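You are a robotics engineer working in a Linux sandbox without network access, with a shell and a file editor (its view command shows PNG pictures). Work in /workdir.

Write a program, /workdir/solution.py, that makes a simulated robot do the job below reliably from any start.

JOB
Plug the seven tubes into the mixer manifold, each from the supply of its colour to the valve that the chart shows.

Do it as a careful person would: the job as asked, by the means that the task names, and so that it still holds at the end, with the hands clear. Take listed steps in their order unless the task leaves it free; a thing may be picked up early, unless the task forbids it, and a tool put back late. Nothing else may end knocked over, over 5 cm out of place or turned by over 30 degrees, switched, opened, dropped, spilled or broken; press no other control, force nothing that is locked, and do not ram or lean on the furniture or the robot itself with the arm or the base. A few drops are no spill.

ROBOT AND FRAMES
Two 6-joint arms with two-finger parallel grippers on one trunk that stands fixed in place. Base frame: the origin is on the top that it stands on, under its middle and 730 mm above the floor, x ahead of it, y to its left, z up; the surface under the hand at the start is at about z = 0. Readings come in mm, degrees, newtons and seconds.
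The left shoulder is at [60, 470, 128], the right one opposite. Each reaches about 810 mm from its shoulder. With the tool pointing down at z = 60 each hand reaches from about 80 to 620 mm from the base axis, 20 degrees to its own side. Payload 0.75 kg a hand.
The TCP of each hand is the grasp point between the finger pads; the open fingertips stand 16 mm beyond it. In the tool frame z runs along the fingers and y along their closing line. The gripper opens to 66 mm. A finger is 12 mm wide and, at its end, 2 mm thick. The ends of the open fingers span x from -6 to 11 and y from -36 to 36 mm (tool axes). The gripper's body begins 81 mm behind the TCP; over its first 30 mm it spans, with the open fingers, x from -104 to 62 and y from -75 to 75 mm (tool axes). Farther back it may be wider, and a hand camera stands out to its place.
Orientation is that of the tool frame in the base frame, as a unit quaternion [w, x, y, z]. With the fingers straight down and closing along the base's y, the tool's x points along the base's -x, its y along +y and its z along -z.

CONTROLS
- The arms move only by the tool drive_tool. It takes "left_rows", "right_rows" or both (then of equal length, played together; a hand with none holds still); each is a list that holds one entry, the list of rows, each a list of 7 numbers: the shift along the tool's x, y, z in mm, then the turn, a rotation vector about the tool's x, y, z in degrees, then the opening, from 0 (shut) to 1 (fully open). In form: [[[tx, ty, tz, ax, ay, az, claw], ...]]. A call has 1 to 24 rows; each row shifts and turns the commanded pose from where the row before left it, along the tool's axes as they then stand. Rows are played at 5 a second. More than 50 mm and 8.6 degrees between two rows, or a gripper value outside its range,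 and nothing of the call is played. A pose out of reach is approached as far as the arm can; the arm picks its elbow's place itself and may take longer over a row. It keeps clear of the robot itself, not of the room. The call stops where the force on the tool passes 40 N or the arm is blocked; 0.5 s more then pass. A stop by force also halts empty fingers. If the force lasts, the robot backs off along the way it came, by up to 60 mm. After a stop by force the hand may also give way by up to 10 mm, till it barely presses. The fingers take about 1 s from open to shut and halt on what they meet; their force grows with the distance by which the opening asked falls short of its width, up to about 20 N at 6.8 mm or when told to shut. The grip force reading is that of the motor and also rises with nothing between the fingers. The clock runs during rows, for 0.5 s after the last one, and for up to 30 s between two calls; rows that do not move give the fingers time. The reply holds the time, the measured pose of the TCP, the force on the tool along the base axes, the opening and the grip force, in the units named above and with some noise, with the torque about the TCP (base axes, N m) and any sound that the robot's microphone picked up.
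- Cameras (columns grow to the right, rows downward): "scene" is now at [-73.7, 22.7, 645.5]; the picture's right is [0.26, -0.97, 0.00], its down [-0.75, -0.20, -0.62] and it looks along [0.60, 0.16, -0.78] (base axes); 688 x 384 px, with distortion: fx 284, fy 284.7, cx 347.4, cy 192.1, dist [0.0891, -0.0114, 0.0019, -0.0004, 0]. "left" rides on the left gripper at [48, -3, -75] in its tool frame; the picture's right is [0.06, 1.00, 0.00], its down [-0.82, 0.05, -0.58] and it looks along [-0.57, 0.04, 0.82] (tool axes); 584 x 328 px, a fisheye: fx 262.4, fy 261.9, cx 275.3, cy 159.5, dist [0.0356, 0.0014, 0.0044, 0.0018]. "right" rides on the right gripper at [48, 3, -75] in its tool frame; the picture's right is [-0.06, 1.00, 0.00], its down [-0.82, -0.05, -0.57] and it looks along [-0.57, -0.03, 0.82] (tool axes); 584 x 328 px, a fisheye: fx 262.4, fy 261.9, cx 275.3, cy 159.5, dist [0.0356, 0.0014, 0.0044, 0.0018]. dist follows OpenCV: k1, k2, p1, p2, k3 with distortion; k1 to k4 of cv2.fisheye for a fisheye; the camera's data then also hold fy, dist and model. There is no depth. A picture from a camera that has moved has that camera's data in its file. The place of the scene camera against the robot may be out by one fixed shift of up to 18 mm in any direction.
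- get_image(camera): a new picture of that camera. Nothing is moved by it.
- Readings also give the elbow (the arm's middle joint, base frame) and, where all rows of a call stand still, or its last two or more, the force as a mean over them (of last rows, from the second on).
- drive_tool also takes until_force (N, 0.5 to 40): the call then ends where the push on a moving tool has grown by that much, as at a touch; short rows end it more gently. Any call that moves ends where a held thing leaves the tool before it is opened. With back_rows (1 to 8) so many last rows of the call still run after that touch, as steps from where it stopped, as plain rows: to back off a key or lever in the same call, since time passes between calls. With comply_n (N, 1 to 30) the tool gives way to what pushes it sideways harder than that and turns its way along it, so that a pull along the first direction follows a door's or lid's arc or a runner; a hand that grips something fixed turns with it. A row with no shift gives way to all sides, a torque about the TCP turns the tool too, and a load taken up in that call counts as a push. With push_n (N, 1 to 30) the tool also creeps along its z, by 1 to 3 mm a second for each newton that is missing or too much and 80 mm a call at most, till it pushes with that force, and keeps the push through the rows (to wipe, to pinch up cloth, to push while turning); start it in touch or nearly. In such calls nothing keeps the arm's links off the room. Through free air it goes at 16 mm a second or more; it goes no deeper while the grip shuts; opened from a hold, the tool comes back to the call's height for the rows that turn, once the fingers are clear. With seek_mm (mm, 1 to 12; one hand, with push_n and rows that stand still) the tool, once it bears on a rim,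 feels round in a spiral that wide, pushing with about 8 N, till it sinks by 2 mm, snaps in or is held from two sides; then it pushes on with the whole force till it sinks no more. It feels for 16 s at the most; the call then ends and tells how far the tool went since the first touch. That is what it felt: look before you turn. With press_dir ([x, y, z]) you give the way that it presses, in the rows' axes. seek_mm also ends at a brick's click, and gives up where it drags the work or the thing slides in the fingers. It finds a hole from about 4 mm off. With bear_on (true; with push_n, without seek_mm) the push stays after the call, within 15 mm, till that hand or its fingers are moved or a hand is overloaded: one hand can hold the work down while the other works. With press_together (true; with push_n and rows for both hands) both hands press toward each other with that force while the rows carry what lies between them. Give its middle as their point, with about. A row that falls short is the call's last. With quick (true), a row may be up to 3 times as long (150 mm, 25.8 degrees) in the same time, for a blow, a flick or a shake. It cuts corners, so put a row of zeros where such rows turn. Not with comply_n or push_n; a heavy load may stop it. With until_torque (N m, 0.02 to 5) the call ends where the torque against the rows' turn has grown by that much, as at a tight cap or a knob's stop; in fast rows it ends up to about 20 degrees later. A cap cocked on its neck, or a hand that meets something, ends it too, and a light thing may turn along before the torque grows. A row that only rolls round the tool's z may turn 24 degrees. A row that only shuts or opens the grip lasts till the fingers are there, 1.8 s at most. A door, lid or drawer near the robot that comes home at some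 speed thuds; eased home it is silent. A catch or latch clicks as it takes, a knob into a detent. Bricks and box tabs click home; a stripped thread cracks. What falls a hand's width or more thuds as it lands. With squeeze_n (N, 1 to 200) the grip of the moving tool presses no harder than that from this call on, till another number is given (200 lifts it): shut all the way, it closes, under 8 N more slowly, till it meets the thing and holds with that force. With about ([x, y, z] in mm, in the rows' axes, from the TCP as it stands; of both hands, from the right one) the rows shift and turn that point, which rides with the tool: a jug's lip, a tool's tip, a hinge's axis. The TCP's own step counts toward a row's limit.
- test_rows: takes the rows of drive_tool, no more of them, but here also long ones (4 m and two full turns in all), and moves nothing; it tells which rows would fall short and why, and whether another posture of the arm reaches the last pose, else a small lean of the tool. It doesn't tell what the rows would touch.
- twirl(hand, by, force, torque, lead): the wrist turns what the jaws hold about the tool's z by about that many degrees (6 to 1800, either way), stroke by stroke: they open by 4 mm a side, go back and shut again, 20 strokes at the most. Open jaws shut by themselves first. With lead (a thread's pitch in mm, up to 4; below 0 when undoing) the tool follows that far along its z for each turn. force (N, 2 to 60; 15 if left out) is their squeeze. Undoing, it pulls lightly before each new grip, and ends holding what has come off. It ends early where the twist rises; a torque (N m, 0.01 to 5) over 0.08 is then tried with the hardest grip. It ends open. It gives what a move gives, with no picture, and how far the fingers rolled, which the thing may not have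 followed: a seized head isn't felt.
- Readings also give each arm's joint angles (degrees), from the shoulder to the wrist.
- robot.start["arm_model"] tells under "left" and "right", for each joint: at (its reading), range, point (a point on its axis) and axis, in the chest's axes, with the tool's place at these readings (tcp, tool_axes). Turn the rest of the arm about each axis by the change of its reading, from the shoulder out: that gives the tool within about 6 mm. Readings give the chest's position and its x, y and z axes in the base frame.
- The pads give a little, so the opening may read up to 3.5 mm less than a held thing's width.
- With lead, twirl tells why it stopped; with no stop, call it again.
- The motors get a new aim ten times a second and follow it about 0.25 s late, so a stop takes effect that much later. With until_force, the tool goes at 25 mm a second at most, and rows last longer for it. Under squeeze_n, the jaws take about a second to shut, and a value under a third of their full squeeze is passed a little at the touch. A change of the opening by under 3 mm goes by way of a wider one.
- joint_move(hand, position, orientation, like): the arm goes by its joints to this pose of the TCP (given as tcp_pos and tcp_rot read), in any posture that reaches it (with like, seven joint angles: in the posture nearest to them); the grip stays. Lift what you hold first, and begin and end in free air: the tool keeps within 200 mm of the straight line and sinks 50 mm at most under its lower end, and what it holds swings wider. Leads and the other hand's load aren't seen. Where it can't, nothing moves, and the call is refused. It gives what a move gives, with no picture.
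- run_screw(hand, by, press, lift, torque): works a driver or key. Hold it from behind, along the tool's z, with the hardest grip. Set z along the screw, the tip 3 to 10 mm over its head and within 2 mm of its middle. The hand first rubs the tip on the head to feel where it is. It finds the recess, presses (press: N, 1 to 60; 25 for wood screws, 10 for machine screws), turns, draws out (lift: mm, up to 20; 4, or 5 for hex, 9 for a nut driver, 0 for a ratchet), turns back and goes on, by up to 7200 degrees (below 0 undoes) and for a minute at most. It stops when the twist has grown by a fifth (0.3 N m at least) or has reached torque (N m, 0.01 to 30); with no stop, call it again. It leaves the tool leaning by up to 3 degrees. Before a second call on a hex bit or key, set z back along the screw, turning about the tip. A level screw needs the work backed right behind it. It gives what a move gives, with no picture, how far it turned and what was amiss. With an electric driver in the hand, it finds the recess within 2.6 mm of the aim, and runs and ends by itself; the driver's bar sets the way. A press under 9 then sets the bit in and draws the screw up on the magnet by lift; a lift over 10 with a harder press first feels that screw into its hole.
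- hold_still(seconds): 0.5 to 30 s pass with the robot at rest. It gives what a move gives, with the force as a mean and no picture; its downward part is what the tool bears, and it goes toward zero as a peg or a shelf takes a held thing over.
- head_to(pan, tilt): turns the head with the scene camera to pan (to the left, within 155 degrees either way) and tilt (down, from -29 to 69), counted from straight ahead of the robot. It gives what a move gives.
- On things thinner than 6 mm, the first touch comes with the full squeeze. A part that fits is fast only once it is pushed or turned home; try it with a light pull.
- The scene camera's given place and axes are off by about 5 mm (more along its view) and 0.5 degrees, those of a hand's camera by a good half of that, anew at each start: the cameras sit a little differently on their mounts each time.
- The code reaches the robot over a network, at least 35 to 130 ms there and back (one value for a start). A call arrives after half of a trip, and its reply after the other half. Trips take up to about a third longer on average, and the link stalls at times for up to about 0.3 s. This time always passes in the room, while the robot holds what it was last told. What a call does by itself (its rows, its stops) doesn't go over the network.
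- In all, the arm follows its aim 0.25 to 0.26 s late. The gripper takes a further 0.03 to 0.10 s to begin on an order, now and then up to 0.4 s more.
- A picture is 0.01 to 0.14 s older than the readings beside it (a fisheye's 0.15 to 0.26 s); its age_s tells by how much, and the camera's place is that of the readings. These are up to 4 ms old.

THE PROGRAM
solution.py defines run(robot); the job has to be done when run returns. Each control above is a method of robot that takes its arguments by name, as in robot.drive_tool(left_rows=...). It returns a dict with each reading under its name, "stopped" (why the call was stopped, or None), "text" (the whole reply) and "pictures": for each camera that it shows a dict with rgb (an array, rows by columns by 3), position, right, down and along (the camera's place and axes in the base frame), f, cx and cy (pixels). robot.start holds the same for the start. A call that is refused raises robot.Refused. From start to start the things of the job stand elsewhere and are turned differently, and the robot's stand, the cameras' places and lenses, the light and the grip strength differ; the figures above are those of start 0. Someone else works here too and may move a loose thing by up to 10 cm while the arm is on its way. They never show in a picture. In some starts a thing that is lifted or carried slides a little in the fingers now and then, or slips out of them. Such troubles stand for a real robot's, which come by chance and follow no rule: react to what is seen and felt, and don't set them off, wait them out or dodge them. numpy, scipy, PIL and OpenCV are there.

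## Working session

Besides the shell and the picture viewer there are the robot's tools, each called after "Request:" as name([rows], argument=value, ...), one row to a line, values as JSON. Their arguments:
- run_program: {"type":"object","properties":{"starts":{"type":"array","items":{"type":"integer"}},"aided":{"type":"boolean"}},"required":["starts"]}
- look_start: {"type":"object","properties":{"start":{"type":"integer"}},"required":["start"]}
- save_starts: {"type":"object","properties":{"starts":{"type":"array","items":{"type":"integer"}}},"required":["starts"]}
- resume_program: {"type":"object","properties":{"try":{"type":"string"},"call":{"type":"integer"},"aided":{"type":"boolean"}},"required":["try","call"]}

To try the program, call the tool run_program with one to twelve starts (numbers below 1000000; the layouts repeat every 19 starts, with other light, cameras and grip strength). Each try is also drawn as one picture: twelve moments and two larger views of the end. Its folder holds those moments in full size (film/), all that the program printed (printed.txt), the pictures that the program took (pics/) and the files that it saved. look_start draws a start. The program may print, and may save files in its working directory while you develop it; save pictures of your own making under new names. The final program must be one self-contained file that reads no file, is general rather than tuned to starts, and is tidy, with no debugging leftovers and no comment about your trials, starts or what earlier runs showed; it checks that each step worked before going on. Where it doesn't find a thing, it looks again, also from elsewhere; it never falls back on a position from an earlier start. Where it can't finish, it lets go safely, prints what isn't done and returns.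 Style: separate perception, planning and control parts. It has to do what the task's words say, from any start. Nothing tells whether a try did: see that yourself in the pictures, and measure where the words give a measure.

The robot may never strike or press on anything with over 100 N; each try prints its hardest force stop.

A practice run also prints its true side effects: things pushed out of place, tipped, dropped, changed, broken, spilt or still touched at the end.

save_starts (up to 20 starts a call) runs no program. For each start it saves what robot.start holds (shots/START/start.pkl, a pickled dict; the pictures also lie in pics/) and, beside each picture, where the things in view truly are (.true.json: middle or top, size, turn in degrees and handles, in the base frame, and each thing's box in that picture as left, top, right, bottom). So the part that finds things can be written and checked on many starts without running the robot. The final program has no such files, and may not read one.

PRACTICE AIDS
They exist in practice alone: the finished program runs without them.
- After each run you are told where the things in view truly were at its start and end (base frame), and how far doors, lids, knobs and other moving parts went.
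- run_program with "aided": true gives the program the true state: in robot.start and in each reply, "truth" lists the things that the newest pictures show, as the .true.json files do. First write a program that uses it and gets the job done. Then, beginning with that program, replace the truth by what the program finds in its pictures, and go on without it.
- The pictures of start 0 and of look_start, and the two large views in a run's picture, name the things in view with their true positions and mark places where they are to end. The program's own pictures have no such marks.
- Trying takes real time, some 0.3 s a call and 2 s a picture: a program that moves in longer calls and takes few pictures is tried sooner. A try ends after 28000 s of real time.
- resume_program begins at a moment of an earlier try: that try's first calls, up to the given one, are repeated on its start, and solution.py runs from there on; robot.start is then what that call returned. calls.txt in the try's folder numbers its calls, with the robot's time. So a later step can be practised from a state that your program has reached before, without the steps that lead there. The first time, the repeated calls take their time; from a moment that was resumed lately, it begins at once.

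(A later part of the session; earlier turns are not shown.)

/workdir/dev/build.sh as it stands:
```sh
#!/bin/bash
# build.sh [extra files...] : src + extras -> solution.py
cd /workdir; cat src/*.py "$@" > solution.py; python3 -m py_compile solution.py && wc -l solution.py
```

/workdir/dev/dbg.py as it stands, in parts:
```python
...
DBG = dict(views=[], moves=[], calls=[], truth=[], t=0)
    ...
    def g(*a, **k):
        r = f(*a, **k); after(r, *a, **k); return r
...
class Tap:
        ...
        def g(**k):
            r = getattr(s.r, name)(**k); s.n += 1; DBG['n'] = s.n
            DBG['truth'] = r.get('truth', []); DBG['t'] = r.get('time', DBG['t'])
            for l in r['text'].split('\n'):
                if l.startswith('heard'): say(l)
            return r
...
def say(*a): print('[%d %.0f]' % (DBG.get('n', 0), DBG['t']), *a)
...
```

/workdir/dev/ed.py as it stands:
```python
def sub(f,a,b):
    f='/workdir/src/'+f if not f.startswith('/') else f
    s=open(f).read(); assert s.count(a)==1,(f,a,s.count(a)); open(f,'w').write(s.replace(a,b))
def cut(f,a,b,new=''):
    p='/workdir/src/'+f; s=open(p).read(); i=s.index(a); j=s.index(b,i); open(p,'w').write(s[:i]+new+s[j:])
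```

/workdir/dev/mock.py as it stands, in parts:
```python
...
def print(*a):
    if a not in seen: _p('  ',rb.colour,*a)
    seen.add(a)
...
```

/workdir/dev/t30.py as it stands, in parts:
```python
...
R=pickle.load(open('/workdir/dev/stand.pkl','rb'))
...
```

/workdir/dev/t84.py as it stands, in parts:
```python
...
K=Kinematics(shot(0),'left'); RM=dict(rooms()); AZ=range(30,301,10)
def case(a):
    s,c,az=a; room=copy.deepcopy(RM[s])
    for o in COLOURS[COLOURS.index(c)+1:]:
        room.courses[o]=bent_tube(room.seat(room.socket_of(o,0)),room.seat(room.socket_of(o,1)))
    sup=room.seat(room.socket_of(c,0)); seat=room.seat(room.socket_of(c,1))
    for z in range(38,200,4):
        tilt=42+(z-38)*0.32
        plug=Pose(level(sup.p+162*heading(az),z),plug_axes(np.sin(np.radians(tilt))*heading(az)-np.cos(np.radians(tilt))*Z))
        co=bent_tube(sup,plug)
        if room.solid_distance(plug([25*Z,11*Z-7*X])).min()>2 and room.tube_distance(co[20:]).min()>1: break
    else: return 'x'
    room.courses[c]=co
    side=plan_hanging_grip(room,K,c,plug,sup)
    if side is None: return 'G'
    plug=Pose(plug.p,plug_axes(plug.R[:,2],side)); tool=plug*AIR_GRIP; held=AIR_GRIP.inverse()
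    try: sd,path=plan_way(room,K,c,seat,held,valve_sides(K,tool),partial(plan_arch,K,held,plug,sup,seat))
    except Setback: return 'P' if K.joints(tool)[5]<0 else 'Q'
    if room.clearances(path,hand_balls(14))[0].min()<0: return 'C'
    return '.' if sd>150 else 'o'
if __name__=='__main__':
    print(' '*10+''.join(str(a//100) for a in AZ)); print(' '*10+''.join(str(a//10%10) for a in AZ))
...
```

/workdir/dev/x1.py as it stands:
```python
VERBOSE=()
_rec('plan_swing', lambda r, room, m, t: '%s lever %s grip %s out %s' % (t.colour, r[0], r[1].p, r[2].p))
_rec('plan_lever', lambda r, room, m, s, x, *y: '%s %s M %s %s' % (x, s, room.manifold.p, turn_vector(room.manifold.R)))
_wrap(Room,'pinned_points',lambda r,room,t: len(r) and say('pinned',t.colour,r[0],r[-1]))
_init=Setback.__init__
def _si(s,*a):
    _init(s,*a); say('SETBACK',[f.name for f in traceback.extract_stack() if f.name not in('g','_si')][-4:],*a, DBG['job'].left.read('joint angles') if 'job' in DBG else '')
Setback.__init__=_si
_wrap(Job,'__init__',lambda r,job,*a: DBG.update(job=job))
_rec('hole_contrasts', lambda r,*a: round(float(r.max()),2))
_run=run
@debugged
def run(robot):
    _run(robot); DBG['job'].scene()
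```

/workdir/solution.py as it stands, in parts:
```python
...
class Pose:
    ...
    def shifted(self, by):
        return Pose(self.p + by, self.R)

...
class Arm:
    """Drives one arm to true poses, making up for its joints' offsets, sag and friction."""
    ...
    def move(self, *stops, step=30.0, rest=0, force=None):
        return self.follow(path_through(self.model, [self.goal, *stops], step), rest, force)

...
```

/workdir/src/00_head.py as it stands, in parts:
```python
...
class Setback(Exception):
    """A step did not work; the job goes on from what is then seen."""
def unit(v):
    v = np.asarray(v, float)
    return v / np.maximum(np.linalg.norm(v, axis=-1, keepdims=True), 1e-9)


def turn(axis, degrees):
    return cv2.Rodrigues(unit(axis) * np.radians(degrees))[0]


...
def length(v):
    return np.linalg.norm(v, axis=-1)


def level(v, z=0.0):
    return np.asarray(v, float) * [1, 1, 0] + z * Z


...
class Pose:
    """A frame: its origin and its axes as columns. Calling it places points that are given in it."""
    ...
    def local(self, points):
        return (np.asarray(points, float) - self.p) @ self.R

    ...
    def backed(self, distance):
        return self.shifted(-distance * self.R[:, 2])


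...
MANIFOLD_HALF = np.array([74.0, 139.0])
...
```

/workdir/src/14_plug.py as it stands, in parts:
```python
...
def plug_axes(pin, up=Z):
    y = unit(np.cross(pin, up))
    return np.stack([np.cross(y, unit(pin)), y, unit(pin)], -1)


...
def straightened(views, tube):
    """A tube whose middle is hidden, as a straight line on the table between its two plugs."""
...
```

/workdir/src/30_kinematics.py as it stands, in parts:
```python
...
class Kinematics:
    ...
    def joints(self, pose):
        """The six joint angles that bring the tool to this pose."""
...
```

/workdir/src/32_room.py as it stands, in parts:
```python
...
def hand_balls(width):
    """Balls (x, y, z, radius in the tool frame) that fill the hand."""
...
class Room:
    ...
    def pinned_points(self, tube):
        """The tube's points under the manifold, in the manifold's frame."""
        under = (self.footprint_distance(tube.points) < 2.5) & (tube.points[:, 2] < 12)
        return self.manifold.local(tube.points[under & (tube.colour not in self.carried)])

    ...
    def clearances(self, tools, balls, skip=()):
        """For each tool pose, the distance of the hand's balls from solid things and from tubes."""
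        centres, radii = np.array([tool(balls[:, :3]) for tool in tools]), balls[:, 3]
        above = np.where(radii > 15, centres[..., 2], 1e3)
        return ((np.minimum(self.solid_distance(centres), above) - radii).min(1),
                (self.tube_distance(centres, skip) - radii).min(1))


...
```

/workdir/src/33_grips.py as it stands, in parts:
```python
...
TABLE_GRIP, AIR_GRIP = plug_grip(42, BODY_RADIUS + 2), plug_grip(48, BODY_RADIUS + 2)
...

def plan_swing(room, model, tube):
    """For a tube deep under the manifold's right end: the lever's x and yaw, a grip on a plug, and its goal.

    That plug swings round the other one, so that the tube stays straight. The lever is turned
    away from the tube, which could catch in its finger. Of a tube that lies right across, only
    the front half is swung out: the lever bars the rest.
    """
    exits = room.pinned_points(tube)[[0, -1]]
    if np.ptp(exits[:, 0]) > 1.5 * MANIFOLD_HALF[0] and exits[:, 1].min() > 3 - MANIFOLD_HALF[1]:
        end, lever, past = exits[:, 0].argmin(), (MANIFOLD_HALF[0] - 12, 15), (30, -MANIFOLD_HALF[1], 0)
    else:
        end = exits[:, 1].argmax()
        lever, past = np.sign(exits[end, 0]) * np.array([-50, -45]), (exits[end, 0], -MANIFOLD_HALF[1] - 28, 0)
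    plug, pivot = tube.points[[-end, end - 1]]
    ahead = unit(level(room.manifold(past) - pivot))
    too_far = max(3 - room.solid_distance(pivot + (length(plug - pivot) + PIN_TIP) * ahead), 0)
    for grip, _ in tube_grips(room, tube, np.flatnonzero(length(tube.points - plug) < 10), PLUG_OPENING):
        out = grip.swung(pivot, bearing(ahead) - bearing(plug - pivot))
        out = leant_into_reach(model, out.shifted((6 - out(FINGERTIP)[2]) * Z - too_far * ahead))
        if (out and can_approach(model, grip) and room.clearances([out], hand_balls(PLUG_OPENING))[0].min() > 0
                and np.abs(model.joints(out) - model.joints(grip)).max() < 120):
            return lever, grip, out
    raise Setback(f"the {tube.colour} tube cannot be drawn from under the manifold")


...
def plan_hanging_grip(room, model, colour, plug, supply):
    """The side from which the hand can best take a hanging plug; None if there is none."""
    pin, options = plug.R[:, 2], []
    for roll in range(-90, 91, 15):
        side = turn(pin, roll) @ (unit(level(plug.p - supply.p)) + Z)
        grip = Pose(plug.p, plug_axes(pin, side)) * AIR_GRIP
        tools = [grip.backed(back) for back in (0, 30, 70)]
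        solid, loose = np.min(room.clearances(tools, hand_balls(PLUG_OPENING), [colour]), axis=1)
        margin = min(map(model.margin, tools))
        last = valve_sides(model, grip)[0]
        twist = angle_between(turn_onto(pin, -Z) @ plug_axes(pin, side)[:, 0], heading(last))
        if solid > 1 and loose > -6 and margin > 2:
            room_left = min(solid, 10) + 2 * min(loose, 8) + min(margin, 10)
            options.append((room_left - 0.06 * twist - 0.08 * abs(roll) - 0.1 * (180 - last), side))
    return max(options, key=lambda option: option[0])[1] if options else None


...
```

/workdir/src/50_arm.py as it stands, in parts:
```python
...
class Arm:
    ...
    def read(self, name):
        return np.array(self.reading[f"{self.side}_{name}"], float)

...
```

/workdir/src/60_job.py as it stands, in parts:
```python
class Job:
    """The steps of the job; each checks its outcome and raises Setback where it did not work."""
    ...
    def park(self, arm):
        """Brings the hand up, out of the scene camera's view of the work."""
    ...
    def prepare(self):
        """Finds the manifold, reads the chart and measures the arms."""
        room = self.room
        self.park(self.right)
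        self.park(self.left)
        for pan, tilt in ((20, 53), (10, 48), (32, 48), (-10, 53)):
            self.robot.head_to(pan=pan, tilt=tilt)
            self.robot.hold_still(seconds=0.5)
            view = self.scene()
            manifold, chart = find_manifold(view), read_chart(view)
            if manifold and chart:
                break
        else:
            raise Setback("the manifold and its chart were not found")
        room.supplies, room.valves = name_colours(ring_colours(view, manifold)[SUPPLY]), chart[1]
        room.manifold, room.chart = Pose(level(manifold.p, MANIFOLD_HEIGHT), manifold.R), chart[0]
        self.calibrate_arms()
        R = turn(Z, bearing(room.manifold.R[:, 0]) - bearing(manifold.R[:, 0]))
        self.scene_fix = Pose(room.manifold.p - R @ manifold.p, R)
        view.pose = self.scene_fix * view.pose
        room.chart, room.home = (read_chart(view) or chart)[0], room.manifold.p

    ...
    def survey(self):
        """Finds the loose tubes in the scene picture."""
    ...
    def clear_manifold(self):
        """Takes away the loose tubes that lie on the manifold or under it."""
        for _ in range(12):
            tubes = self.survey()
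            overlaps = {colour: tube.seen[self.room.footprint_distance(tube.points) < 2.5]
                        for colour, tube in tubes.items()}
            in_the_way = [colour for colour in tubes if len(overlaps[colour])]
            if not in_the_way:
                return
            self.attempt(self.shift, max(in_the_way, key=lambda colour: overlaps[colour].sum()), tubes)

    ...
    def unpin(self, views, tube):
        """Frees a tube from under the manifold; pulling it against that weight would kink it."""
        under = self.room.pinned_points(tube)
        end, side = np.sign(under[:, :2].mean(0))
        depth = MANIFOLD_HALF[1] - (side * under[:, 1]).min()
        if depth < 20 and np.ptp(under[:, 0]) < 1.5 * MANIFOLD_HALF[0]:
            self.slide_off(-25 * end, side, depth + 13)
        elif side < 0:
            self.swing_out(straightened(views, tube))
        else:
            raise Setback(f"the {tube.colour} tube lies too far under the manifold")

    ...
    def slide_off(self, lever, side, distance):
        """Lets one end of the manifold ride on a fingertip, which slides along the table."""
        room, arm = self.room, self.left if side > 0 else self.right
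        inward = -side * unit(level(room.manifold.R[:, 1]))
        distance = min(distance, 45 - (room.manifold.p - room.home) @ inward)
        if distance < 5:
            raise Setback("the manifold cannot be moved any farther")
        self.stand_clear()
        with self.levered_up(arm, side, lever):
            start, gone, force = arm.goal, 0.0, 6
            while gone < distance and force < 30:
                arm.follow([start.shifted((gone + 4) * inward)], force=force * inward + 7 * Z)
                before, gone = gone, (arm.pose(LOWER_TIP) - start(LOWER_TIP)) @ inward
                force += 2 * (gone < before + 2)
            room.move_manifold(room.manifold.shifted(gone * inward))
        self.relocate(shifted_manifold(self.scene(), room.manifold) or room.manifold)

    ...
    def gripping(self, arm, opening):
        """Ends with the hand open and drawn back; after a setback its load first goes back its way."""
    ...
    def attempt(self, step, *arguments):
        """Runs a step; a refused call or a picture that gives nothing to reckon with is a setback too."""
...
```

```bash
cd /workdir && cat > dev/t85.py <<'EOF'
src=open('dev/t84.py').read().split("if __name__")[0]
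src=src.replace("    if side is None: return 'G'","""    if side is None:
        print(a,room.manifold.local(plug.p).round())
        for roll in range(-60,61,15):
            side=turn(plug.R[:,2],roll)@(unit(level(plug.p-sup.p))+Z); g=Pose(plug.p,plug_axes(plug.R[:,2],side))*AIR_GRIP; T=[g.backed(b) for b in (0,30,70)]
            print('  %d:s%.0f l%.0f m%.0f q%.0f'%(roll,*np.min(room.clearances(T,hand_balls(28),[c]),axis=1),min(map(K.margin,T)),K.joints(g)[5]),end='')
        print(); return""")
src=src.replace("return 'C'","print(a,sd,K.joints(tool).round(),room.clearances(path,hand_balls(14))[0].round())")
exec(src)
for a in [(5,'green',130),(9,'green',120),(4,'green',130),(0,'white',250),(9,'white',230),(6,'green',240),(0,'brown',250),(9,'yellow',240),(0,'orange',60),(5,'red',200),(5,'blue',50)]: case(a)
EOF
python3 dev/t85.py
```

```text
(5, 'green', 130) [-80. 114.   6.]
  -60:s-4 l71 m22 q-91  -45:s-0 l89 m11 q-105  -30:s3 l99 m1 q-123  -15:s1 l106 m-5 q-148  0:s-1 l112 m-5 q180  15:s-4 l116 m3 q148  30:s-6 l120 m10 q123  45:s-7 l121 m15 q105  60:s-6 l121 m19 q91
(9, 'green', 120) [-80. 113.   6.]
  -60:s-3 l71 m16 q-104  -45:s0 l89 m7 q-123  -30:s4 l99 m2 q-150  -15:s1 l106 m-3 q178  0:s-1 l112 m8 q147  15:s-4 l116 m13 q123  30:s-6 l119 m17 q107  45:s-6 l121 m19 q94  60:s-6 l121 m22 q84
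(4, 'green', 130) [-43. 142.   6.]
  -60:s-9 l94 m22 q-102  -45:s-8 l111 m13 q-119  -30:s-6 l120 m7 q-141  -15:s-4 l126 m3 q-170  0:s-1 l131 m9 q159  15:s0 l135 m14 q133  30:s-3 l138 m17 q114  45:s-6 l139 m19 q100  60:s-7 l137 m20 q89
(0, 'white', 250) [-25. -74.  22.]
  -60:s6 l-13 m-14 q-21  -45:s8 l-23 m-14 q-34  -30:s10 l-14 m-4 q-45  -15:s12 l-12 m24 q-53  0:s15 l-16 m39 q-59  15:s12 l-23 m32 q-64  30:s10 l-10 m25 q-67  45:s8 l-13 m16 q-66  60:s6 l-12 m1 q-42
(9, 'white', 230) [-30. -72.  22.]
  -60:s6 l-15 m-1 q-41  -45:s8 l-20 m10 q-50  -30:s10 l-16 m23 q-59  -15:s12 l-15 m35 q-66  0:s15 l-19 m27 q-73  15:s12 l-20 m19 q-80  30:s10 l-13 m11 q-88  45:s8 l-10 m6 q-100  60:s6 l-10 m-5 q144
(6, 'green', 240) [ -32. -147.    6.]
  -60:s-4 l-9 m-14 q-20  -45:s-2 l-4 m-14 q-34  -30:s1 l1 m-14 q-46  -15:s2 l4 m-14 q-57  0:s-1 l-2 m20 q-64  15:s-3 l-6 m35 q-70  30:s-5 l-8 m35 q-75  45:s-6 l-5 m19 q-79  60:s-6 l-7 m1 q-75
(0, 'brown', 250) [-25. -36.  22.]
  -60:s6 l-13 m-14 q-28  -45:s8 l-23 m-3 q-39  -30:s10 l-12 m16 q-48  -15:s12 l-18 m31 q-56  0:s15 l-14 m33 q-62  15:s12 l-23 m27 q-67  30:s10 l-10 m20 q-70  45:s8 l-13 m13 q-70  60:s6 l-12 m-3 q-36
(9, 'yellow', 240) [  -4. -119.   26.]
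  -60:s10 l-3 m-14 q-28  -45:s12 l-9 m0 q-39  -30:s14 l-12 m16 q-48  -15:s16 l-16 m31 q-56  0:s19 l-19 m35 q-62  15:s16 l-9 m28 q-67  30:s14 l-9 m20 q-70  45:s12 l-13 m12 q-69  60:s10 l-17 m-3 q-34
(0, 'orange', 60) 140 [20. 33. 76.  6. 72. 78.] [ 33.  33.  34.  34.  35.  36.  37.  37.  37.  37.  37.  37.  37.  37.  37.  37.  37.  38.  39.  39.  40.  40.  40.  41.  38.  30.  22.  14.   7.   1.  -5.  -9. -13. -15. -16. -16. -15. -12.  -8.
  -3.   3.  10.  17.  26.  35.  36.  46.  57.  67.  78.  89.  91.  91.  93.  96. 100. 104. 111. 118. 125. 131. 131. 131. 132. 132. 132. 132. 132. 132. 132. 132. 132. 133. 133. 134. 134. 135. 135.
 134. 134. 133. 133. 133. 133. 132. 132. 127. 121. 115. 110. 104.  99.  94.  89.  84.  79.  74.  69.  64.  59.]
(5, 'red', 200) 180 [ 81.  38.  69.  -3.  85. -68.] [12.  6.  1. -1. -2. -1. 12. 26. 40. 54. 68. 69. 71. 72. 74. 76. 79. 81. 84. 78. 73. 70. 69. 63. 61. 64. 53. 44. 39. 36.]
(5, 'blue', 50) 140 [33. 21. 96.  7. 63. 80.] [ 33.  33.  34.  35.  37.  39.  41.  44.  47.  51.  51.  51.  51.  50.  50.  50.  51.  51.  51.  50.  50.  49.  45.  36.  28.  20.  13.   7.   1.  -3.  -7. -10. -11. -12. -11.  -9.  -6.  -1.   4.
   9.  16.  23.  32.  40.  48.  57.  67.  76.  78.  82.  87.  95. 103. 111. 120. 128. 130. 127. 118. 113. 112. 113. 117. 118. 120. 123. 126. 130. 128. 120. 119. 119. 114. 111. 106. 100.  95.  88.
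  81.  74.  67.  59.]
```

```bash
cd /workdir && cat > /tmp/e3.py <<'EOF'
exec(open('dev/ed.py').read())
sub('33_grips.py','''        if solid > 1 and loose > -6 and margin > 2:
            room_left = min(solid, 10) + 2 * min(loose, 8) + min(margin, 10)
''','''        if solid > -3 and loose > -14 and margin > 2:
            room_left = min(solid, 10) + 3 * min(solid, 1) + 2 * min(loose, 8) + min(margin, 10)
''')
sub('33_grips.py','''def plan_swing(room, model, tube):''','''def plan_swing(room, model, tube, exits):''')
sub('33_grips.py','''    the front half is swung out: the lever bars the rest.
    """
    exits = room.pinned_points(tube)[[0, -1]]
''','''    the front half is swung out: the lever bars the rest. exits are where it leaves the manifold.
    """
''')
cut('60_job.py','''        under = self.room.pinned_points(tube)
''','''        self.park(self.right)
        with self.gripping(self.left, PLUG''','''        room = self.room
        under = room.pinned_points(tube)
        end, side = np.sign(under[:, :2].mean(0))
        depth = MANIFOLD_HALF[1] - (side * under[:, 1]).min()
        leeway = 45 - length(room.manifold.p - room.home)
        if depth < min(20, leeway - 13) and np.ptp(under[:, 0]) < 1.5 * MANIFOLD_HALF[0]:
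            self.slide_off(-25 * end, side, depth + 13)
        elif side < 0:
            straight = straightened(views, tube)
            self.swing_out(straight, max(room.pinned_points(straight), under, key=lambda points: len(points) > 0))
        else:
            raise Setback(f"the {tube.colour} tube lies too far under the manifold")

    def swing_out(self, tube, under):
        lever, grip, out = plan_swing(self.room, self.left.model, tube, under[[0, -1]])
''')
sub('60_job.py','''        distance = min(distance, 45 - (room.manifold.p - room.home) @ inward)
        if distance < 5:
            raise Setback("the manifold cannot be moved any farther")
''','')
EOF
python3 /tmp/e3.py && sed -n '/def unpin/,/def take_tube/p' src/60_job.py && OMP_NUM_THREADS=1 python3 dev/t84.py
```

```text
    def unpin(self, views, tube):
        """Frees a tube from under the manifold; pulling it against that weight would kink it."""
        room = self.room
        under = room.pinned_points(tube)
        end, side = np.sign(under[:, :2].mean(0))
        depth = MANIFOLD_HALF[1] - (side * under[:, 1]).min()
        leeway = 45 - length(room.manifold.p - room.home)
        if depth < min(20, leeway - 13) and np.ptp(under[:, 0]) < 1.5 * MANIFOLD_HALF[0]:
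            self.slide_off(-25 * end, side, depth + 13)
        elif side < 0:
            straight = straightened(views, tube)
            self.swing_out(straight, max(room.pinned_points(straight), under, key=lambda points: len(points) > 0))
        else:
            raise Setback(f"the {tube.colour} tube lies too far under the manifold")

    def swing_out(self, tube, under):
        lever, grip, out = plan_swing(self.room, self.left.model, tube, under[[0, -1]])
        self.park(self.right)
        with self.gripping(self.left, PLUG_OPENING):
            self.take_tube(self.left, tube, grip, PLUG_OPENING)
            with self.levered_up(self.right, -1, *lever):
                self.left.move(out, step=5)

    def slide_off(self, lever, side, distance):
        """Lets one end of the manifold ride on a fingertip, which slides along the table."""
        room, arm = self.room, self.left if side > 0 else self.right
        inward = -side * unit(level(room.manifold.R[:, 1]))
        self.stand_clear()
        with self.levered_up(arm, side, lever):
            start, gone, force = arm.goal, 0.0, 6
            while gone < distance and force < 30:
                arm.follow([start.shifted((gone + 4) * inward)], force=force * inward + 7 * Z)
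                before, gone = gone, (arm.pose(LOWER_TIP) - start(LOWER_TIP)) @ inward
                force += 2 * (gone < before + 2)
            room.move_manifold(room.manifold.shifted(gone * inward))
        self.relocate(shifted_manifold(self.scene(), room.manifold) or room.manifold)

    @contextlib.contextmanager
    def levered_up(self, arm, side, x, yaw=0):
        """Raises one end of the manifold by twisting a fingertip that stands on the table under it."""
        lever = plan_lever(self.room, arm.model, side, x, yaw)
        inward, twist = unit(level(lever.R[:, 2])), Pose(np.zeros(3), np.eye(3)).swung(LOWER_TIP - 5 * X, 40)
        way_in = 14 * inward / np.cos(np.radians(yaw))
        ready = lever.shifted(4 * Z - way_in)
        arm.opening = 66.0
        arm.travel(ready.backed(40))
        arm.approach(ready, step=5)
        try:
            if not arm.lower_to_touch(16):
                raise Setback("the fingertip did not find the table")
            for part in np.diff([0, *np.linspace(0.5, 1, 8)]):
                arm.move(arm.goal.shifted(part * way_in), step=2, force=4 * inward)
                if arm.read("contact_force") @ inward < -10:
                    break
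            arm.move(arm.goal * twist, step=4, force=4 * inward)
            yield
            arm.move(arm.goal * twist.inverse(), step=4)
        finally:
            arm.move(arm.goal.shifted(-40 * inward), arm.goal.shifted(40 * Z - 50 * inward), step=4)
        self.park(arm)

    def take_tube(self, arm, tube, grip, opening):
          0000000111111111122222222223
          3456789012345678901234567890
brown     PPo.........................  PPooooooooo.o...............  PGoo....................GG..  PPoooo.oooo.................  PPPoooooooo.................
white     Poo.......................G.  Pooooooooo..................  Po.......................G..  PPoo..oooo..................  PPoo.ooooo..................
yellow    oooo.......................G  ooooooooooo.................  oo........o..............GG.  Pooo.ooooo..................  Pooo.......o................
green     o.oooooooo..................  ooooooooo...................  o..ooooooo..................  ooooooooo...................  ooooooooooo.................
orange    C.oCooo.....................  ooCooooo....................  o..ooooo....................  CooCoooo....................  C.o.oooo....................
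blue      ..ooooo.....................  ooCooooo....................  ...oooo.....................  ooooooo.....................  ..o.ooo.....................
red       ..Coooo....................G  o.Coo............C..........  ...oooo....................G  oooooo......................  ..C.ooo.....................
```

```bash
cd /workdir && cat > /tmp/e4.py <<'EOF'
exec(open('dev/ed.py').read())
cut('60_job.py','''            straight = straightened(views, tube)
''','''        self.park(self.right)
        with self.gripping(self.left, PLUG''','''            self.swing_out(views, tube)
        else:
            raise Setback(f"the {tube.colour} tube lies too far under the manifold")

    def swing_out(self, views, traced):
        tube = straightened(views, traced)
        under = next(points for points in map(self.room.pinned_points, (tube, traced)) if len(points))
        lever, grip, out = plan_swing(self.room, self.left.model, tube, under[[0, -1]])
''')
EOF
python3 /tmp/e4.py && cat > dev/x9.py <<'EOF'
# the second lever stays too high (when the picture's hash says so)
_lt=Arm.lower_to_touch
_LV=[0]
def _low(arm,most):
    r=_lt(arm,most)
    if most>8:
        _LV[0]+=1
        if _LV[0]==2 and int(arm.robot.start['pictures']['scene']['rgb'].sum())%5<2:
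            say('INJECTED high lever'); arm.move(arm.goal.shifted(5*Z))
    return r
Arm.lower_to_touch=_low
VERBOSE=()
@debugged
def run(robot):
    job=DBG['job']=Job(robot); job.prepare(); job.attempt(job.clear_manifold); say('cleared')
    for _ in range(3):
        job.attempt(job.lay_out,'green')
        if not job.setbacks: break
    job.survey()
EOF
bash dev/build.sh dev/dbg.py dev/x1.py dev/x9.py; sed -i 's/for _ in range(12):/for _ in range(6):/' solution.py; python3 -c "print([19*(400+i)+8 for i in range(9)])"
```

```text
2055 solution.py
[7608, 7627, 7646, 7665, 7684, 7703, 7722, 7741, 7760]
```

Request:
run_program(starts=[205512,7608,7627,7646,7665,7684,7703,7722], aided=true)

```text
start 205512: the program ran to its end; ended at 82 s after 42 calls; force stops 0; side effects: none; picture: runs/061_start205512/film.png
truly, at the start (base frame, mm): brown tube middle [220.0, 338.0, 6.0]; brown plug middle [109.0, 288.0, 7.0], turned 114.0 degrees; brown plug middle [331.0, 388.0, 8.0], turned 115.0 degrees; white tube middle [267.0, -117.0, 6.0]; white plug middle [160.0, -176.0, 7.0], turned 118.0 degrees; white plug middle [374.0, -58.0, 8.0], turned 120.0 degrees; yellow tube middle [409.0, 530.0, 5.0]; yellow plug middle [287.0, 522.0, 7.0], turned 94.0 degrees; yellow plug middle [531.0, 538.0, 7.0], turned 94.0 degrees; green tube middle [329.0, 115.0, 6.0]; green plug middle [207.0, 115.0, 21.0], turned 89.0 degrees; green plug middle [453.0, 116.0, 18.0], turned 94.0 degrees; orange tube middle [315.0, 374.0, 5.0]; orange plug middle [193.0, 379.0, 7.0], turned 88.0 degrees; orange plug middle [437.0, 369.0, 7.0], turned 88.0 degrees; blue tube middle [331.0, -79.0, 5.0]
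truly, at the end (base frame, mm): brown tube middle [220.0, 338.0, 6.0]; brown plug middle [109.0, 288.0, 7.0], turned 114.0 degrees; brown plug middle [331.0, 388.0, 8.0], turned 115.0 degrees; white tube middle [267.0, -117.0, 6.0]; white plug middle [160.0, -176.0, 7.0], turned 118.0 degrees; white plug middle [374.0, -58.0, 8.0], turned 120.0 degrees; yellow tube middle [409.0, 530.0, 5.0]; yellow plug middle [287.0, 522.0, 7.0], turned 94.0 degrees; yellow plug middle [531.0, 538.0, 7.0], turned 94.0 degrees; green tube middle [329.0, 115.0, 6.0]; green plug middle [207.0, 115.0, 21.0], turned 89.0 degrees; green plug middle [453.0, 116.0, 18.0], turned 94.0 degrees; orange tube middle [315.0, 374.0, 5.0]; orange plug middle [193.0, 379.0, 7.0], turned 88.0 degrees; orange plug middle [437.0, 369.0, 7.0], turned 88.0 degrees; blue tube middle [331.0, -79.0, 5.0]

start 7608: the program ran to its end; ended at 79 s after 42 calls; force stops 0; side effects: none; picture: runs/061_start7608/film.png
truly, at the start (base frame, mm): brown tube middle [220.0, 338.0, 6.0]; brown plug middle [109.0, 288.0, 7.0], turned 114.0 degrees; brown plug middle [331.0, 388.0, 8.0], turned 115.0 degrees; white tube middle [267.0, -118.0, 6.0]; white plug middle [160.0, -176.0, 7.0], turned 118.0 degrees; white plug middle [374.0, -58.0, 8.0], turned 120.0 degrees; yellow tube middle [409.0, 530.0, 5.0]; yellow plug middle [287.0, 522.0, 7.0], turned 94.0 degrees; yellow plug middle [531.0, 538.0, 7.0], turned 94.0 degrees; green tube middle [329.0, 115.0, 6.0]; green plug middle [207.0, 115.0, 21.0], turned 89.0 degrees; green plug middle [453.0, 115.0, 18.0], turned 94.0 degrees; orange tube middle [315.0, 374.0, 5.0]; orange plug middle [193.0, 379.0, 7.0], turned 88.0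 degrees; orange plug middle [437.0, 369.0, 7.0], turned 88.0 degrees; blue tube middle [331.0, -79.0, 5.0]
truly, at the end (base frame, mm): brown tube middle [220.0, 338.0, 6.0]; brown plug middle [109.0, 288.0, 7.0], turned 114.0 degrees; brown plug middle [331.0, 388.0, 8.0], turned 115.0 degrees; white tube middle [267.0, -118.0, 6.0]; white plug middle [160.0, -176.0, 7.0], turned 118.0 degrees; white plug middle [374.0, -58.0, 8.0], turned 120.0 degrees; yellow tube middle [409.0, 530.0, 5.0]; yellow plug middle [287.0, 522.0, 7.0], turned 94.0 degrees; yellow plug middle [531.0, 538.0, 7.0], turned 94.0 degrees; green tube middle [329.0, 115.0, 6.0]; green plug middle [207.0, 115.0, 21.0], turned 89.0 degrees; green plug middle [453.0, 115.0, 18.0], turned 94.0 degrees; orange tube middle [315.0, 374.0, 5.0]; orange plug middle [193.0, 379.0, 7.0], turned 88.0 degrees; orange plug middle [437.0, 369.0, 7.0], turned 88.0 degrees; blue tube middle [331.0, -79.0, 5.0]

start 7627: the program ran to its end; ended at 83 s after 42 calls; force stops 0; side effects: none; picture: runs/061_start7627/film.png
truly, at the start (base frame, mm): brown tube middle [220.0, 338.0, 6.0]; brown plug middle [109.0, 288.0, 7.0], turned 114.0 degrees; brown plug middle [331.0, 388.0, 8.0], turned 115.0 degrees; white tube middle [267.0, -118.0, 6.0]; white plug middle [160.0, -176.0, 7.0], turned 118.0 degrees; white plug middle [374.0, -58.0, 8.0], turned 120.0 degrees; yellow tube middle [409.0, 530.0, 5.0]; yellow plug middle [287.0, 522.0, 7.0], turned 94.0 degrees; yellow plug middle [531.0, 538.0, 7.0], turned 94.0 degrees; green tube middle [329.0, 115.0, 6.0]; green plug middle [207.0, 115.0, 21.0], turned 89.0 degrees; green plug middle [453.0, 115.0, 18.0], turned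 94.0 degrees; orange tube middle [315.0, 374.0, 5.0]; orange plug middle [193.0, 379.0, 7.0], turned 88.0 degrees; orange plug middle [437.0, 369.0, 7.0], turned 88.0 degrees; blue tube middle [331.0, -79.0, 5.0]
truly, at the end (base frame, mm): brown tube middle [220.0, 338.0, 6.0]; brown plug middle [109.0, 288.0, 7.0], turned 114.0 degrees; brown plug middle [331.0, 388.0, 8.0], turned 115.0 degrees; white tube middle [267.0, -118.0, 6.0]; white plug middle [160.0, -176.0, 7.0], turned 118.0 degrees; white plug middle [374.0, -58.0, 8.0], turned 120.0 degrees; yellow tube middle [409.0, 530.0, 5.0]; yellow plug middle [287.0, 522.0, 7.0], turned 94.0 degrees; green tube middle [329.0, 115.0, 6.0]; green plug middle [207.0, 115.0, 21.0], turned 89.0 degrees; green plug middle [453.0, 115.0, 18.0], turned 94.0 degrees; orange tube middle [315.0, 374.0, 5.0]; orange plug middle [193.0, 379.0, 7.0], turned 88.0 degrees; orange plug middle [437.0, 369.0, 7.0], turned 88.0 degrees; blue tube middle [331.0, -79.0, 5.0]; blue plug middle [221.0, -25.0, 7.0], turned 62.0 degrees

start 7646: the program ran to its end; ended at 81 s after 42 calls; force stops 0; side effects: none; picture: runs/061_start7646/film.png
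truly, at the start (base frame, mm): brown tube middle [220.0, 338.0, 6.0]; brown plug middle [109.0, 288.0, 7.0], turned 114.0 degrees; brown plug middle [331.0, 388.0, 8.0], turned 115.0 degrees; white tube middle [267.0, -118.0, 6.0]; white plug middle [160.0, -176.0, 7.0], turned 118.0 degrees; white plug middle [374.0, -58.0, 8.0], turned 120.0 degrees; yellow tube middle [409.0, 530.0, 5.0]; yellow plug middle [287.0, 522.0, 7.0], turned 94.0 degrees; yellow plug middle [531.0, 538.0, 7.0], turned 94.0 degrees; green tube middle [329.0, 115.0, 6.0]; green plug middle [207.0, 115.0, 21.0], turned 89.0 degrees; green plug middle [453.0, 115.0, 18.0], turned 94.0 degrees; orange tube middle [315.0, 374.0, 5.0]; orange plug middle [193.0, 379.0, 7.0], turned 88.0 degrees; orange plug middle [437.0, 369.0, 7.0], turned 88.0 degrees; blue tube middle [331.0, -79.0, 5.0]
truly, at the end (base frame, mm): brown tube middle [220.0, 338.0, 6.0]; brown plug middle [109.0, 288.0, 7.0], turned 114.0 degrees; brown plug middle [331.0, 388.0, 8.0], turned 115.0 degrees; white tube middle [267.0, -118.0, 6.0]; white plug middle [160.0, -176.0, 7.0], turned 118.0 degrees; white plug middle [374.0, -58.0, 8.0], turned 120.0 degrees; yellow tube middle [409.0, 530.0, 5.0]; yellow plug middle [287.0, 522.0, 7.0], turned 94.0 degrees; yellow plug middle [531.0, 538.0, 7.0], turned 94.0 degrees; green tube middle [329.0, 115.0, 6.0]; green plug middle [207.0, 115.0, 21.0], turned 89.0 degrees; green plug middle [453.0, 115.0, 18.0], turned 94.0 degrees; orange tube middle [315.0, 374.0, 5.0]; orange plug middle [193.0, 379.0, 7.0], turned 88.0 degrees; orange plug middle [437.0, 369.0, 7.0], turned 88.0 degrees; blue tube middle [331.0, -79.0, 5.0]

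start 7665: the program ran to its end; ended at 80 s after 42 calls; force stops 0; side effects: none; picture: runs/061_start7665/film.png
truly, at the start (base frame, mm): brown tube middle [220.0, 338.0, 6.0]; brown plug middle [109.0, 288.0, 7.0], turned 114.0 degrees; brown plug middle [331.0, 388.0, 8.0], turned 115.0 degrees; white tube middle [267.0, -118.0, 6.0]; white plug middle [160.0, -176.0, 7.0], turned 118.0 degrees; white plug middle [374.0, -58.0, 8.0], turned 120.0 degrees; yellow tube middle [409.0, 530.0, 5.0]; yellow plug middle [287.0, 522.0, 7.0], turned 94.0 degrees; yellow plug middle [531.0, 538.0, 7.0], turned 94.0 degrees; green tube middle [329.0, 115.0, 6.0]; green plug middle [207.0, 115.0, 21.0], turned 89.0 degrees; green plug middle [453.0, 115.0, 18.0], turned 94.0 degrees; orange tube middle [315.0, 374.0, 5.0]; orange plug middle [193.0, 379.0, 7.0], turned 88.0 degrees; orange plug middle [437.0, 369.0, 7.0], turned 88.0 degrees; blue tube middle [331.0, -79.0, 5.0]
truly, at the end (base frame, mm): brown tube middle [220.0, 338.0, 6.0]; brown plug middle [109.0, 288.0, 7.0], turned 114.0 degrees; brown plug middle [331.0, 388.0, 8.0], turned 115.0 degrees; white tube middle [267.0, -118.0, 6.0]; white plug middle [160.0, -176.0, 7.0], turned 118.0 degrees; white plug middle [374.0, -58.0, 8.0], turned 120.0 degrees; yellow tube middle [409.0, 530.0, 5.0]; yellow plug middle [287.0, 522.0, 7.0], turned 94.0 degrees; yellow plug middle [531.0, 538.0, 7.0], turned 94.0 degrees; green tube middle [329.0, 115.0, 6.0]; green plug middle [207.0, 115.0, 21.0], turned 89.0 degrees; green plug middle [453.0, 115.0, 18.0], turned 94.0 degrees; orange tube middle [315.0, 374.0, 5.0]; orange plug middle [193.0, 379.0, 7.0], turned 88.0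 degrees; orange plug middle [437.0, 369.0, 7.0], turned 88.0 degrees; blue tube middle [331.0, -79.0, 5.0]

start 7684: the program ran to its end; ended at 80 s after 42 calls; force stops 0; side effects: none; picture: runs/061_start7684/film.png
truly, at the start (base frame, mm): brown tube middle [220.0, 338.0, 6.0]; brown plug middle [109.0, 288.0, 7.0], turned 114.0 degrees; brown plug middle [331.0, 388.0, 8.0], turned 115.0 degrees; white tube middle [267.0, -118.0, 6.0]; white plug middle [160.0, -176.0, 7.0], turned 118.0 degrees; white plug middle [374.0, -58.0, 8.0], turned 120.0 degrees; yellow tube middle [409.0, 530.0, 5.0]; yellow plug middle [287.0, 522.0, 7.0], turned 94.0 degrees; yellow plug middle [531.0, 538.0, 7.0], turned 94.0 degrees; green tube middle [329.0, 115.0, 6.0]; green plug middle [207.0, 115.0, 21.0], turned 89.0 degrees; green plug middle [453.0, 115.0, 18.0], turned 94.0 degrees; orange tube middle [315.0, 374.0, 5.0]; orange plug middle [193.0, 379.0, 7.0], turned 88.0 degrees; orange plug middle [437.0, 369.0, 7.0], turned 88.0 degrees; blue tube middle [331.0, -79.0, 5.0]
truly, at the end (base frame, mm): brown tube middle [220.0, 338.0, 6.0]; brown plug middle [109.0, 288.0, 7.0], turned 114.0 degrees; brown plug middle [331.0, 388.0, 8.0], turned 115.0 degrees; white tube middle [267.0, -118.0, 6.0]; white plug middle [160.0, -176.0, 7.0], turned 118.0 degrees; white plug middle [374.0, -58.0, 8.0], turned 120.0 degrees; yellow tube middle [409.0, 530.0, 5.0]; yellow plug middle [287.0, 522.0, 7.0], turned 94.0 degrees; yellow plug middle [531.0, 538.0, 7.0], turned 94.0 degrees; green tube middle [329.0, 115.0, 6.0]; green plug middle [207.0, 115.0, 21.0], turned 89.0 degrees; green plug middle [453.0, 115.0, 18.0], turned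 94.0 degrees; orange tube middle [315.0, 374.0, 5.0]; orange plug middle [193.0, 379.0, 7.0], turned 88.0 degrees; orange plug middle [437.0, 369.0, 7.0], turned 88.0 degrees; blue tube middle [331.0, -79.0, 5.0]

start 7703: the program ran to its end; ended at 80 s after 42 calls; force stops 0; side effects: none; picture: runs/061_start7703/film.png
truly, at the start (base frame, mm): brown tube middle [220.0, 338.0, 6.0]; brown plug middle [109.0, 288.0, 7.0], turned 114.0 degrees; brown plug middle [331.0, 388.0, 8.0], turned 115.0 degrees; white tube middle [267.0, -118.0, 6.0]; white plug middle [160.0, -176.0, 7.0], turned 118.0 degrees; white plug middle [374.0, -58.0, 8.0], turned 120.0 degrees; yellow tube middle [409.0, 530.0, 5.0]; yellow plug middle [287.0, 522.0, 7.0], turned 94.0 degrees; yellow plug middle [531.0, 538.0, 7.0], turned 94.0 degrees; green tube middle [329.0, 115.0, 6.0]; green plug middle [207.0, 115.0, 21.0], turned 89.0 degrees; green plug middle [453.0, 115.0, 18.0], turned 94.0 degrees; orange tube middle [315.0, 374.0, 5.0]; orange plug middle [193.0, 379.0, 7.0], turned 88.0 degrees; orange plug middle [437.0, 369.0, 7.0], turned 88.0 degrees; blue tube middle [331.0, -79.0, 5.0]
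truly, at the end (base frame, mm): brown tube middle [220.0, 338.0, 6.0]; brown plug middle [109.0, 288.0, 7.0], turned 114.0 degrees; brown plug middle [331.0, 388.0, 8.0], turned 115.0 degrees; white tube middle [267.0, -118.0, 6.0]; white plug middle [160.0, -176.0, 7.0], turned 118.0 degrees; white plug middle [374.0, -58.0, 8.0], turned 120.0 degrees; yellow tube middle [409.0, 530.0, 5.0]; yellow plug middle [287.0, 522.0, 7.0], turned 94.0 degrees; green tube middle [329.0, 115.0, 6.0]; green plug middle [207.0, 115.0, 21.0], turned 89.0 degrees; green plug middle [453.0, 115.0, 18.0], turned 94.0 degrees; orange tube middle [315.0, 374.0, 5.0]; orange plug middle [193.0, 379.0, 7.0], turned 88.0 degrees; orange plug middle [437.0, 369.0, 7.0], turned 88.0 degrees; blue tube middle [331.0, -79.0, 5.0]; blue plug middle [221.0, -25.0, 7.0], turned 62.0 degrees

start 7722: the program ran to its end; ended at 80 s after 42 calls; force stops 0; side effects: none; picture: runs/061_start7722/film.png
truly, at the start (base frame, mm): brown tube middle [220.0, 338.0, 6.0]; brown plug middle [109.0, 288.0, 7.0], turned 114.0 degrees; brown plug middle [331.0, 388.0, 8.0], turned 115.0 degrees; white tube middle [267.0, -118.0, 6.0]; white plug middle [160.0, -176.0, 7.0], turned 118.0 degrees; white plug middle [374.0, -58.0, 8.0], turned 120.0 degrees; yellow tube middle [409.0, 530.0, 5.0]; yellow plug middle [287.0, 522.0, 7.0], turned 94.0 degrees; yellow plug middle [531.0, 538.0, 7.0], turned 94.0 degrees; green tube middle [329.0, 115.0, 6.0]; green plug middle [207.0, 115.0, 21.0], turned 89.0 degrees; green plug middle [453.0, 115.0, 18.0], turned 94.0 degrees; orange tube middle [315.0, 374.0, 5.0]; orange plug middle [193.0, 379.0, 7.0], turned 88.0 degrees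; orange plug middle [437.0, 369.0, 7.0], turned 88.0 degrees; blue tube middle [331.0, -79.0, 5.0]
truly, at the end (base frame, mm): brown tube middle [220.0, 338.0, 6.0]; brown plug middle [109.0, 288.0, 7.0], turned 114.0 degrees; brown plug middle [331.0, 388.0, 8.0], turned 115.0 degrees; white tube middle [267.0, -118.0, 6.0]; white plug middle [160.0, -176.0, 7.0], turned 118.0 degrees; white plug middle [374.0, -58.0, 8.0], turned 120.0 degrees; yellow tube middle [409.0, 530.0, 5.0]; yellow plug middle [287.0, 522.0, 7.0], turned 94.0 degrees; yellow plug middle [531.0, 538.0, 7.0], turned 94.0 degrees; green tube middle [329.0, 115.0, 6.0]; green plug middle [207.0, 115.0, 21.0], turned 89.0 degrees; green plug middle [453.0, 115.0, 18.0], turned 94.0 degrees; orange tube middle [315.0, 374.0, 5.0]; orange plug middle [193.0, 379.0, 7.0], turned 88.0 degrees; orange plug middle [437.0, 369.0, 7.0], turned 88.0 degrees; blue tube middle [331.0, -79.0, 5.0]
```

```bash
cd /workdir; ls; ls runs 2>/dev/null | tail -20; cat dev/x1.py; cat dev/x9.py
```

```text
__pycache__
dev
keep
pics
runs
shots
solution.py
src
start0
v
059_start131267
059_start149831
059_start168396
059_start186947
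059_start205512
059_start224081
059_start242632
059_start261210
059_start57000
059_start75566
059_start94137
060_start205512
061_start205512
061_start7608
061_start7627
061_start7646
061_start7665
061_start7684
061_start7703
061_start7722
VERBOSE=()
_rec('plan_swing', lambda r, room, m, t: '%s lever %s grip %s out %s' % (t.colour, r[0], r[1].p, r[2].p))
_rec('plan_lever', lambda r, room, m, s, x, *y: '%s %s M %s %s' % (x, s, room.manifold.p, turn_vector(room.manifold.R)))
_wrap(Room,'pinned_points',lambda r,room,t: len(r) and say('pinned',t.colour,r[0],r[-1]))
_init=Setback.__init__
def _si(s,*a):
    _init(s,*a); say('SETBACK',[f.name for f in traceback.extract_stack() if f.name not in('g','_si')][-4:],*a, DBG['job'].left.read('joint angles') if 'job' in DBG else '')
Setback.__init__=_si
_wrap(Job,'__init__',lambda r,job,*a: DBG.update(job=job))
_rec('hole_contrasts', lambda r,*a: round(float(r.max()),2))
_run=run
@debugged
def run(robot):
    _run(robot); DBG['job'].scene()
# the second lever stays too high (when the picture's hash says so)
_lt=Arm.lower_to_touch
_LV=[0]
def _low(arm,most):
    r=_lt(arm,most)
    if most>8:
        _LV[0]+=1
        if _LV[0]==2 and int(arm.robot.start['pictures']['scene']['rgb'].sum())%5<2:
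            say('INJECTED high lever'); arm.move(arm.goal.shifted(5*Z))
    return r
Arm.lower_to_touch=_low
VERBOSE=()
@debugged
def run(robot):
    job=DBG['job']=Job(robot); job.prepare(); job.attempt(job.clear_manifold); say('cleared')
    for _ in range(3):
        job.attempt(job.lay_out,'green')
        if not job.setbacks: break
    job.survey()
```

```bash
cd /workdir; wc -l src/*.py; diff -r keep/src_057 src
```

```text
  146 src/00_head.py
  114 src/10_camera.py
  143 src/11_manifold.py
   32 src/12_chart.py
  131 src/13_tubes.py
  198 src/14_plug.py
   66 src/30_kinematics.py
   28 src/31_calibration.py
  171 src/32_room.py
  276 src/33_grips.py
  129 src/50_arm.py
  513 src/60_job.py
 1947 total
diff -r keep/src_057/33_grips.py src/33_grips.py
147c147
< def plan_swing(room, model, tube):
---
> def plan_swing(room, model, tube, exits):
152c152
<     the front half is swung out: the lever bars the rest.
---
>     the front half is swung out: the lever bars the rest. exits are where it leaves the manifold.
154d153
<     exits = room.pinned_points(tube)[[0, -1]]
183a183,187
> def valve_sides(model, grip):
>     """The hand's bearings from a valve that the wrist can turn to from this grip without wringing the tube."""
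>     return (180, 170, 190, 200, 210, 220) if model.joints(grip)[5] < 0 else (100, 90, 110, 80, 120, 130, 140)
> 
> 
193,196c197,201
<         twist = angle_between(turn_onto(pin, -Z) @ plug_axes(pin, side)[:, 0], -X)
<         if solid > 1 and loose > -6 and margin > 2 and model.joints(grip)[5] < 60:
<             score = min(solid, 10) + 2 * min(loose, 8) + min(margin, 10) - 0.06 * twist - 0.08 * abs(roll)
<             options.append((score, side))
---
>         last = valve_sides(model, grip)[0]
>         twist = angle_between(turn_onto(pin, -Z) @ plug_axes(pin, side)[:, 0], heading(last))
>         if solid > -3 and loose > -14 and margin > 2:
>             room_left = min(solid, 10) + 3 * min(solid, 1) + 2 * min(loose, 8) + min(margin, 10)
>             options.append((room_left - 0.06 * twist - 0.08 * abs(roll) - 0.1 * (180 - last), side))
diff -r keep/src_057/50_arm.py src/50_arm.py
119a120
>         """Returns whether the hand met something within most mm."""
122a124
>         return self.read("contact_force")[2] >= 5
diff -r keep/src_057/60_job.py src/60_job.py
227c227,228
<         under = self.room.pinned_points(tube)
---
>         room = self.room
>         under = room.pinned_points(tube)
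230c231,232
<         if depth < 20 and np.ptp(under[:, 0]) < 1.5 * MANIFOLD_HALF[0]:
---
>         leeway = 45 - length(room.manifold.p - room.home)
>         if depth < min(20, leeway - 13) and np.ptp(under[:, 0]) < 1.5 * MANIFOLD_HALF[0]:
233c235
<             self.swing_out(straightened(views, tube))
---
>             self.swing_out(views, tube)
237,238c239,242
<     def swing_out(self, tube):
<         lever, grip, out = plan_swing(self.room, self.left.model, tube)
---
>     def swing_out(self, views, traced):
>         tube = straightened(views, traced)
>         under = next(points for points in map(self.room.pinned_points, (tube, traced)) if len(points))
>         lever, grip, out = plan_swing(self.room, self.left.model, tube, under[[0, -1]])
249,251d252
<         distance = min(distance, 45 - (room.manifold.p - room.home) @ inward)
<         if distance < 5:
<             raise Setback("the manifold cannot be moved any farther")
272d272
<         arm.lower_to_touch(8)
273a274,275
>             if not arm.lower_to_touch(16):
>                 raise Setback("the fingertip did not find the table")
348c350
<             side, path = plan_way(room, arm.model, colour, seat, held, (180, 170, 190, 200, 210, 220),
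---
>             side, path = plan_way(room, arm.model, colour, seat, held, valve_sides(arm.model, arm.goal),
```

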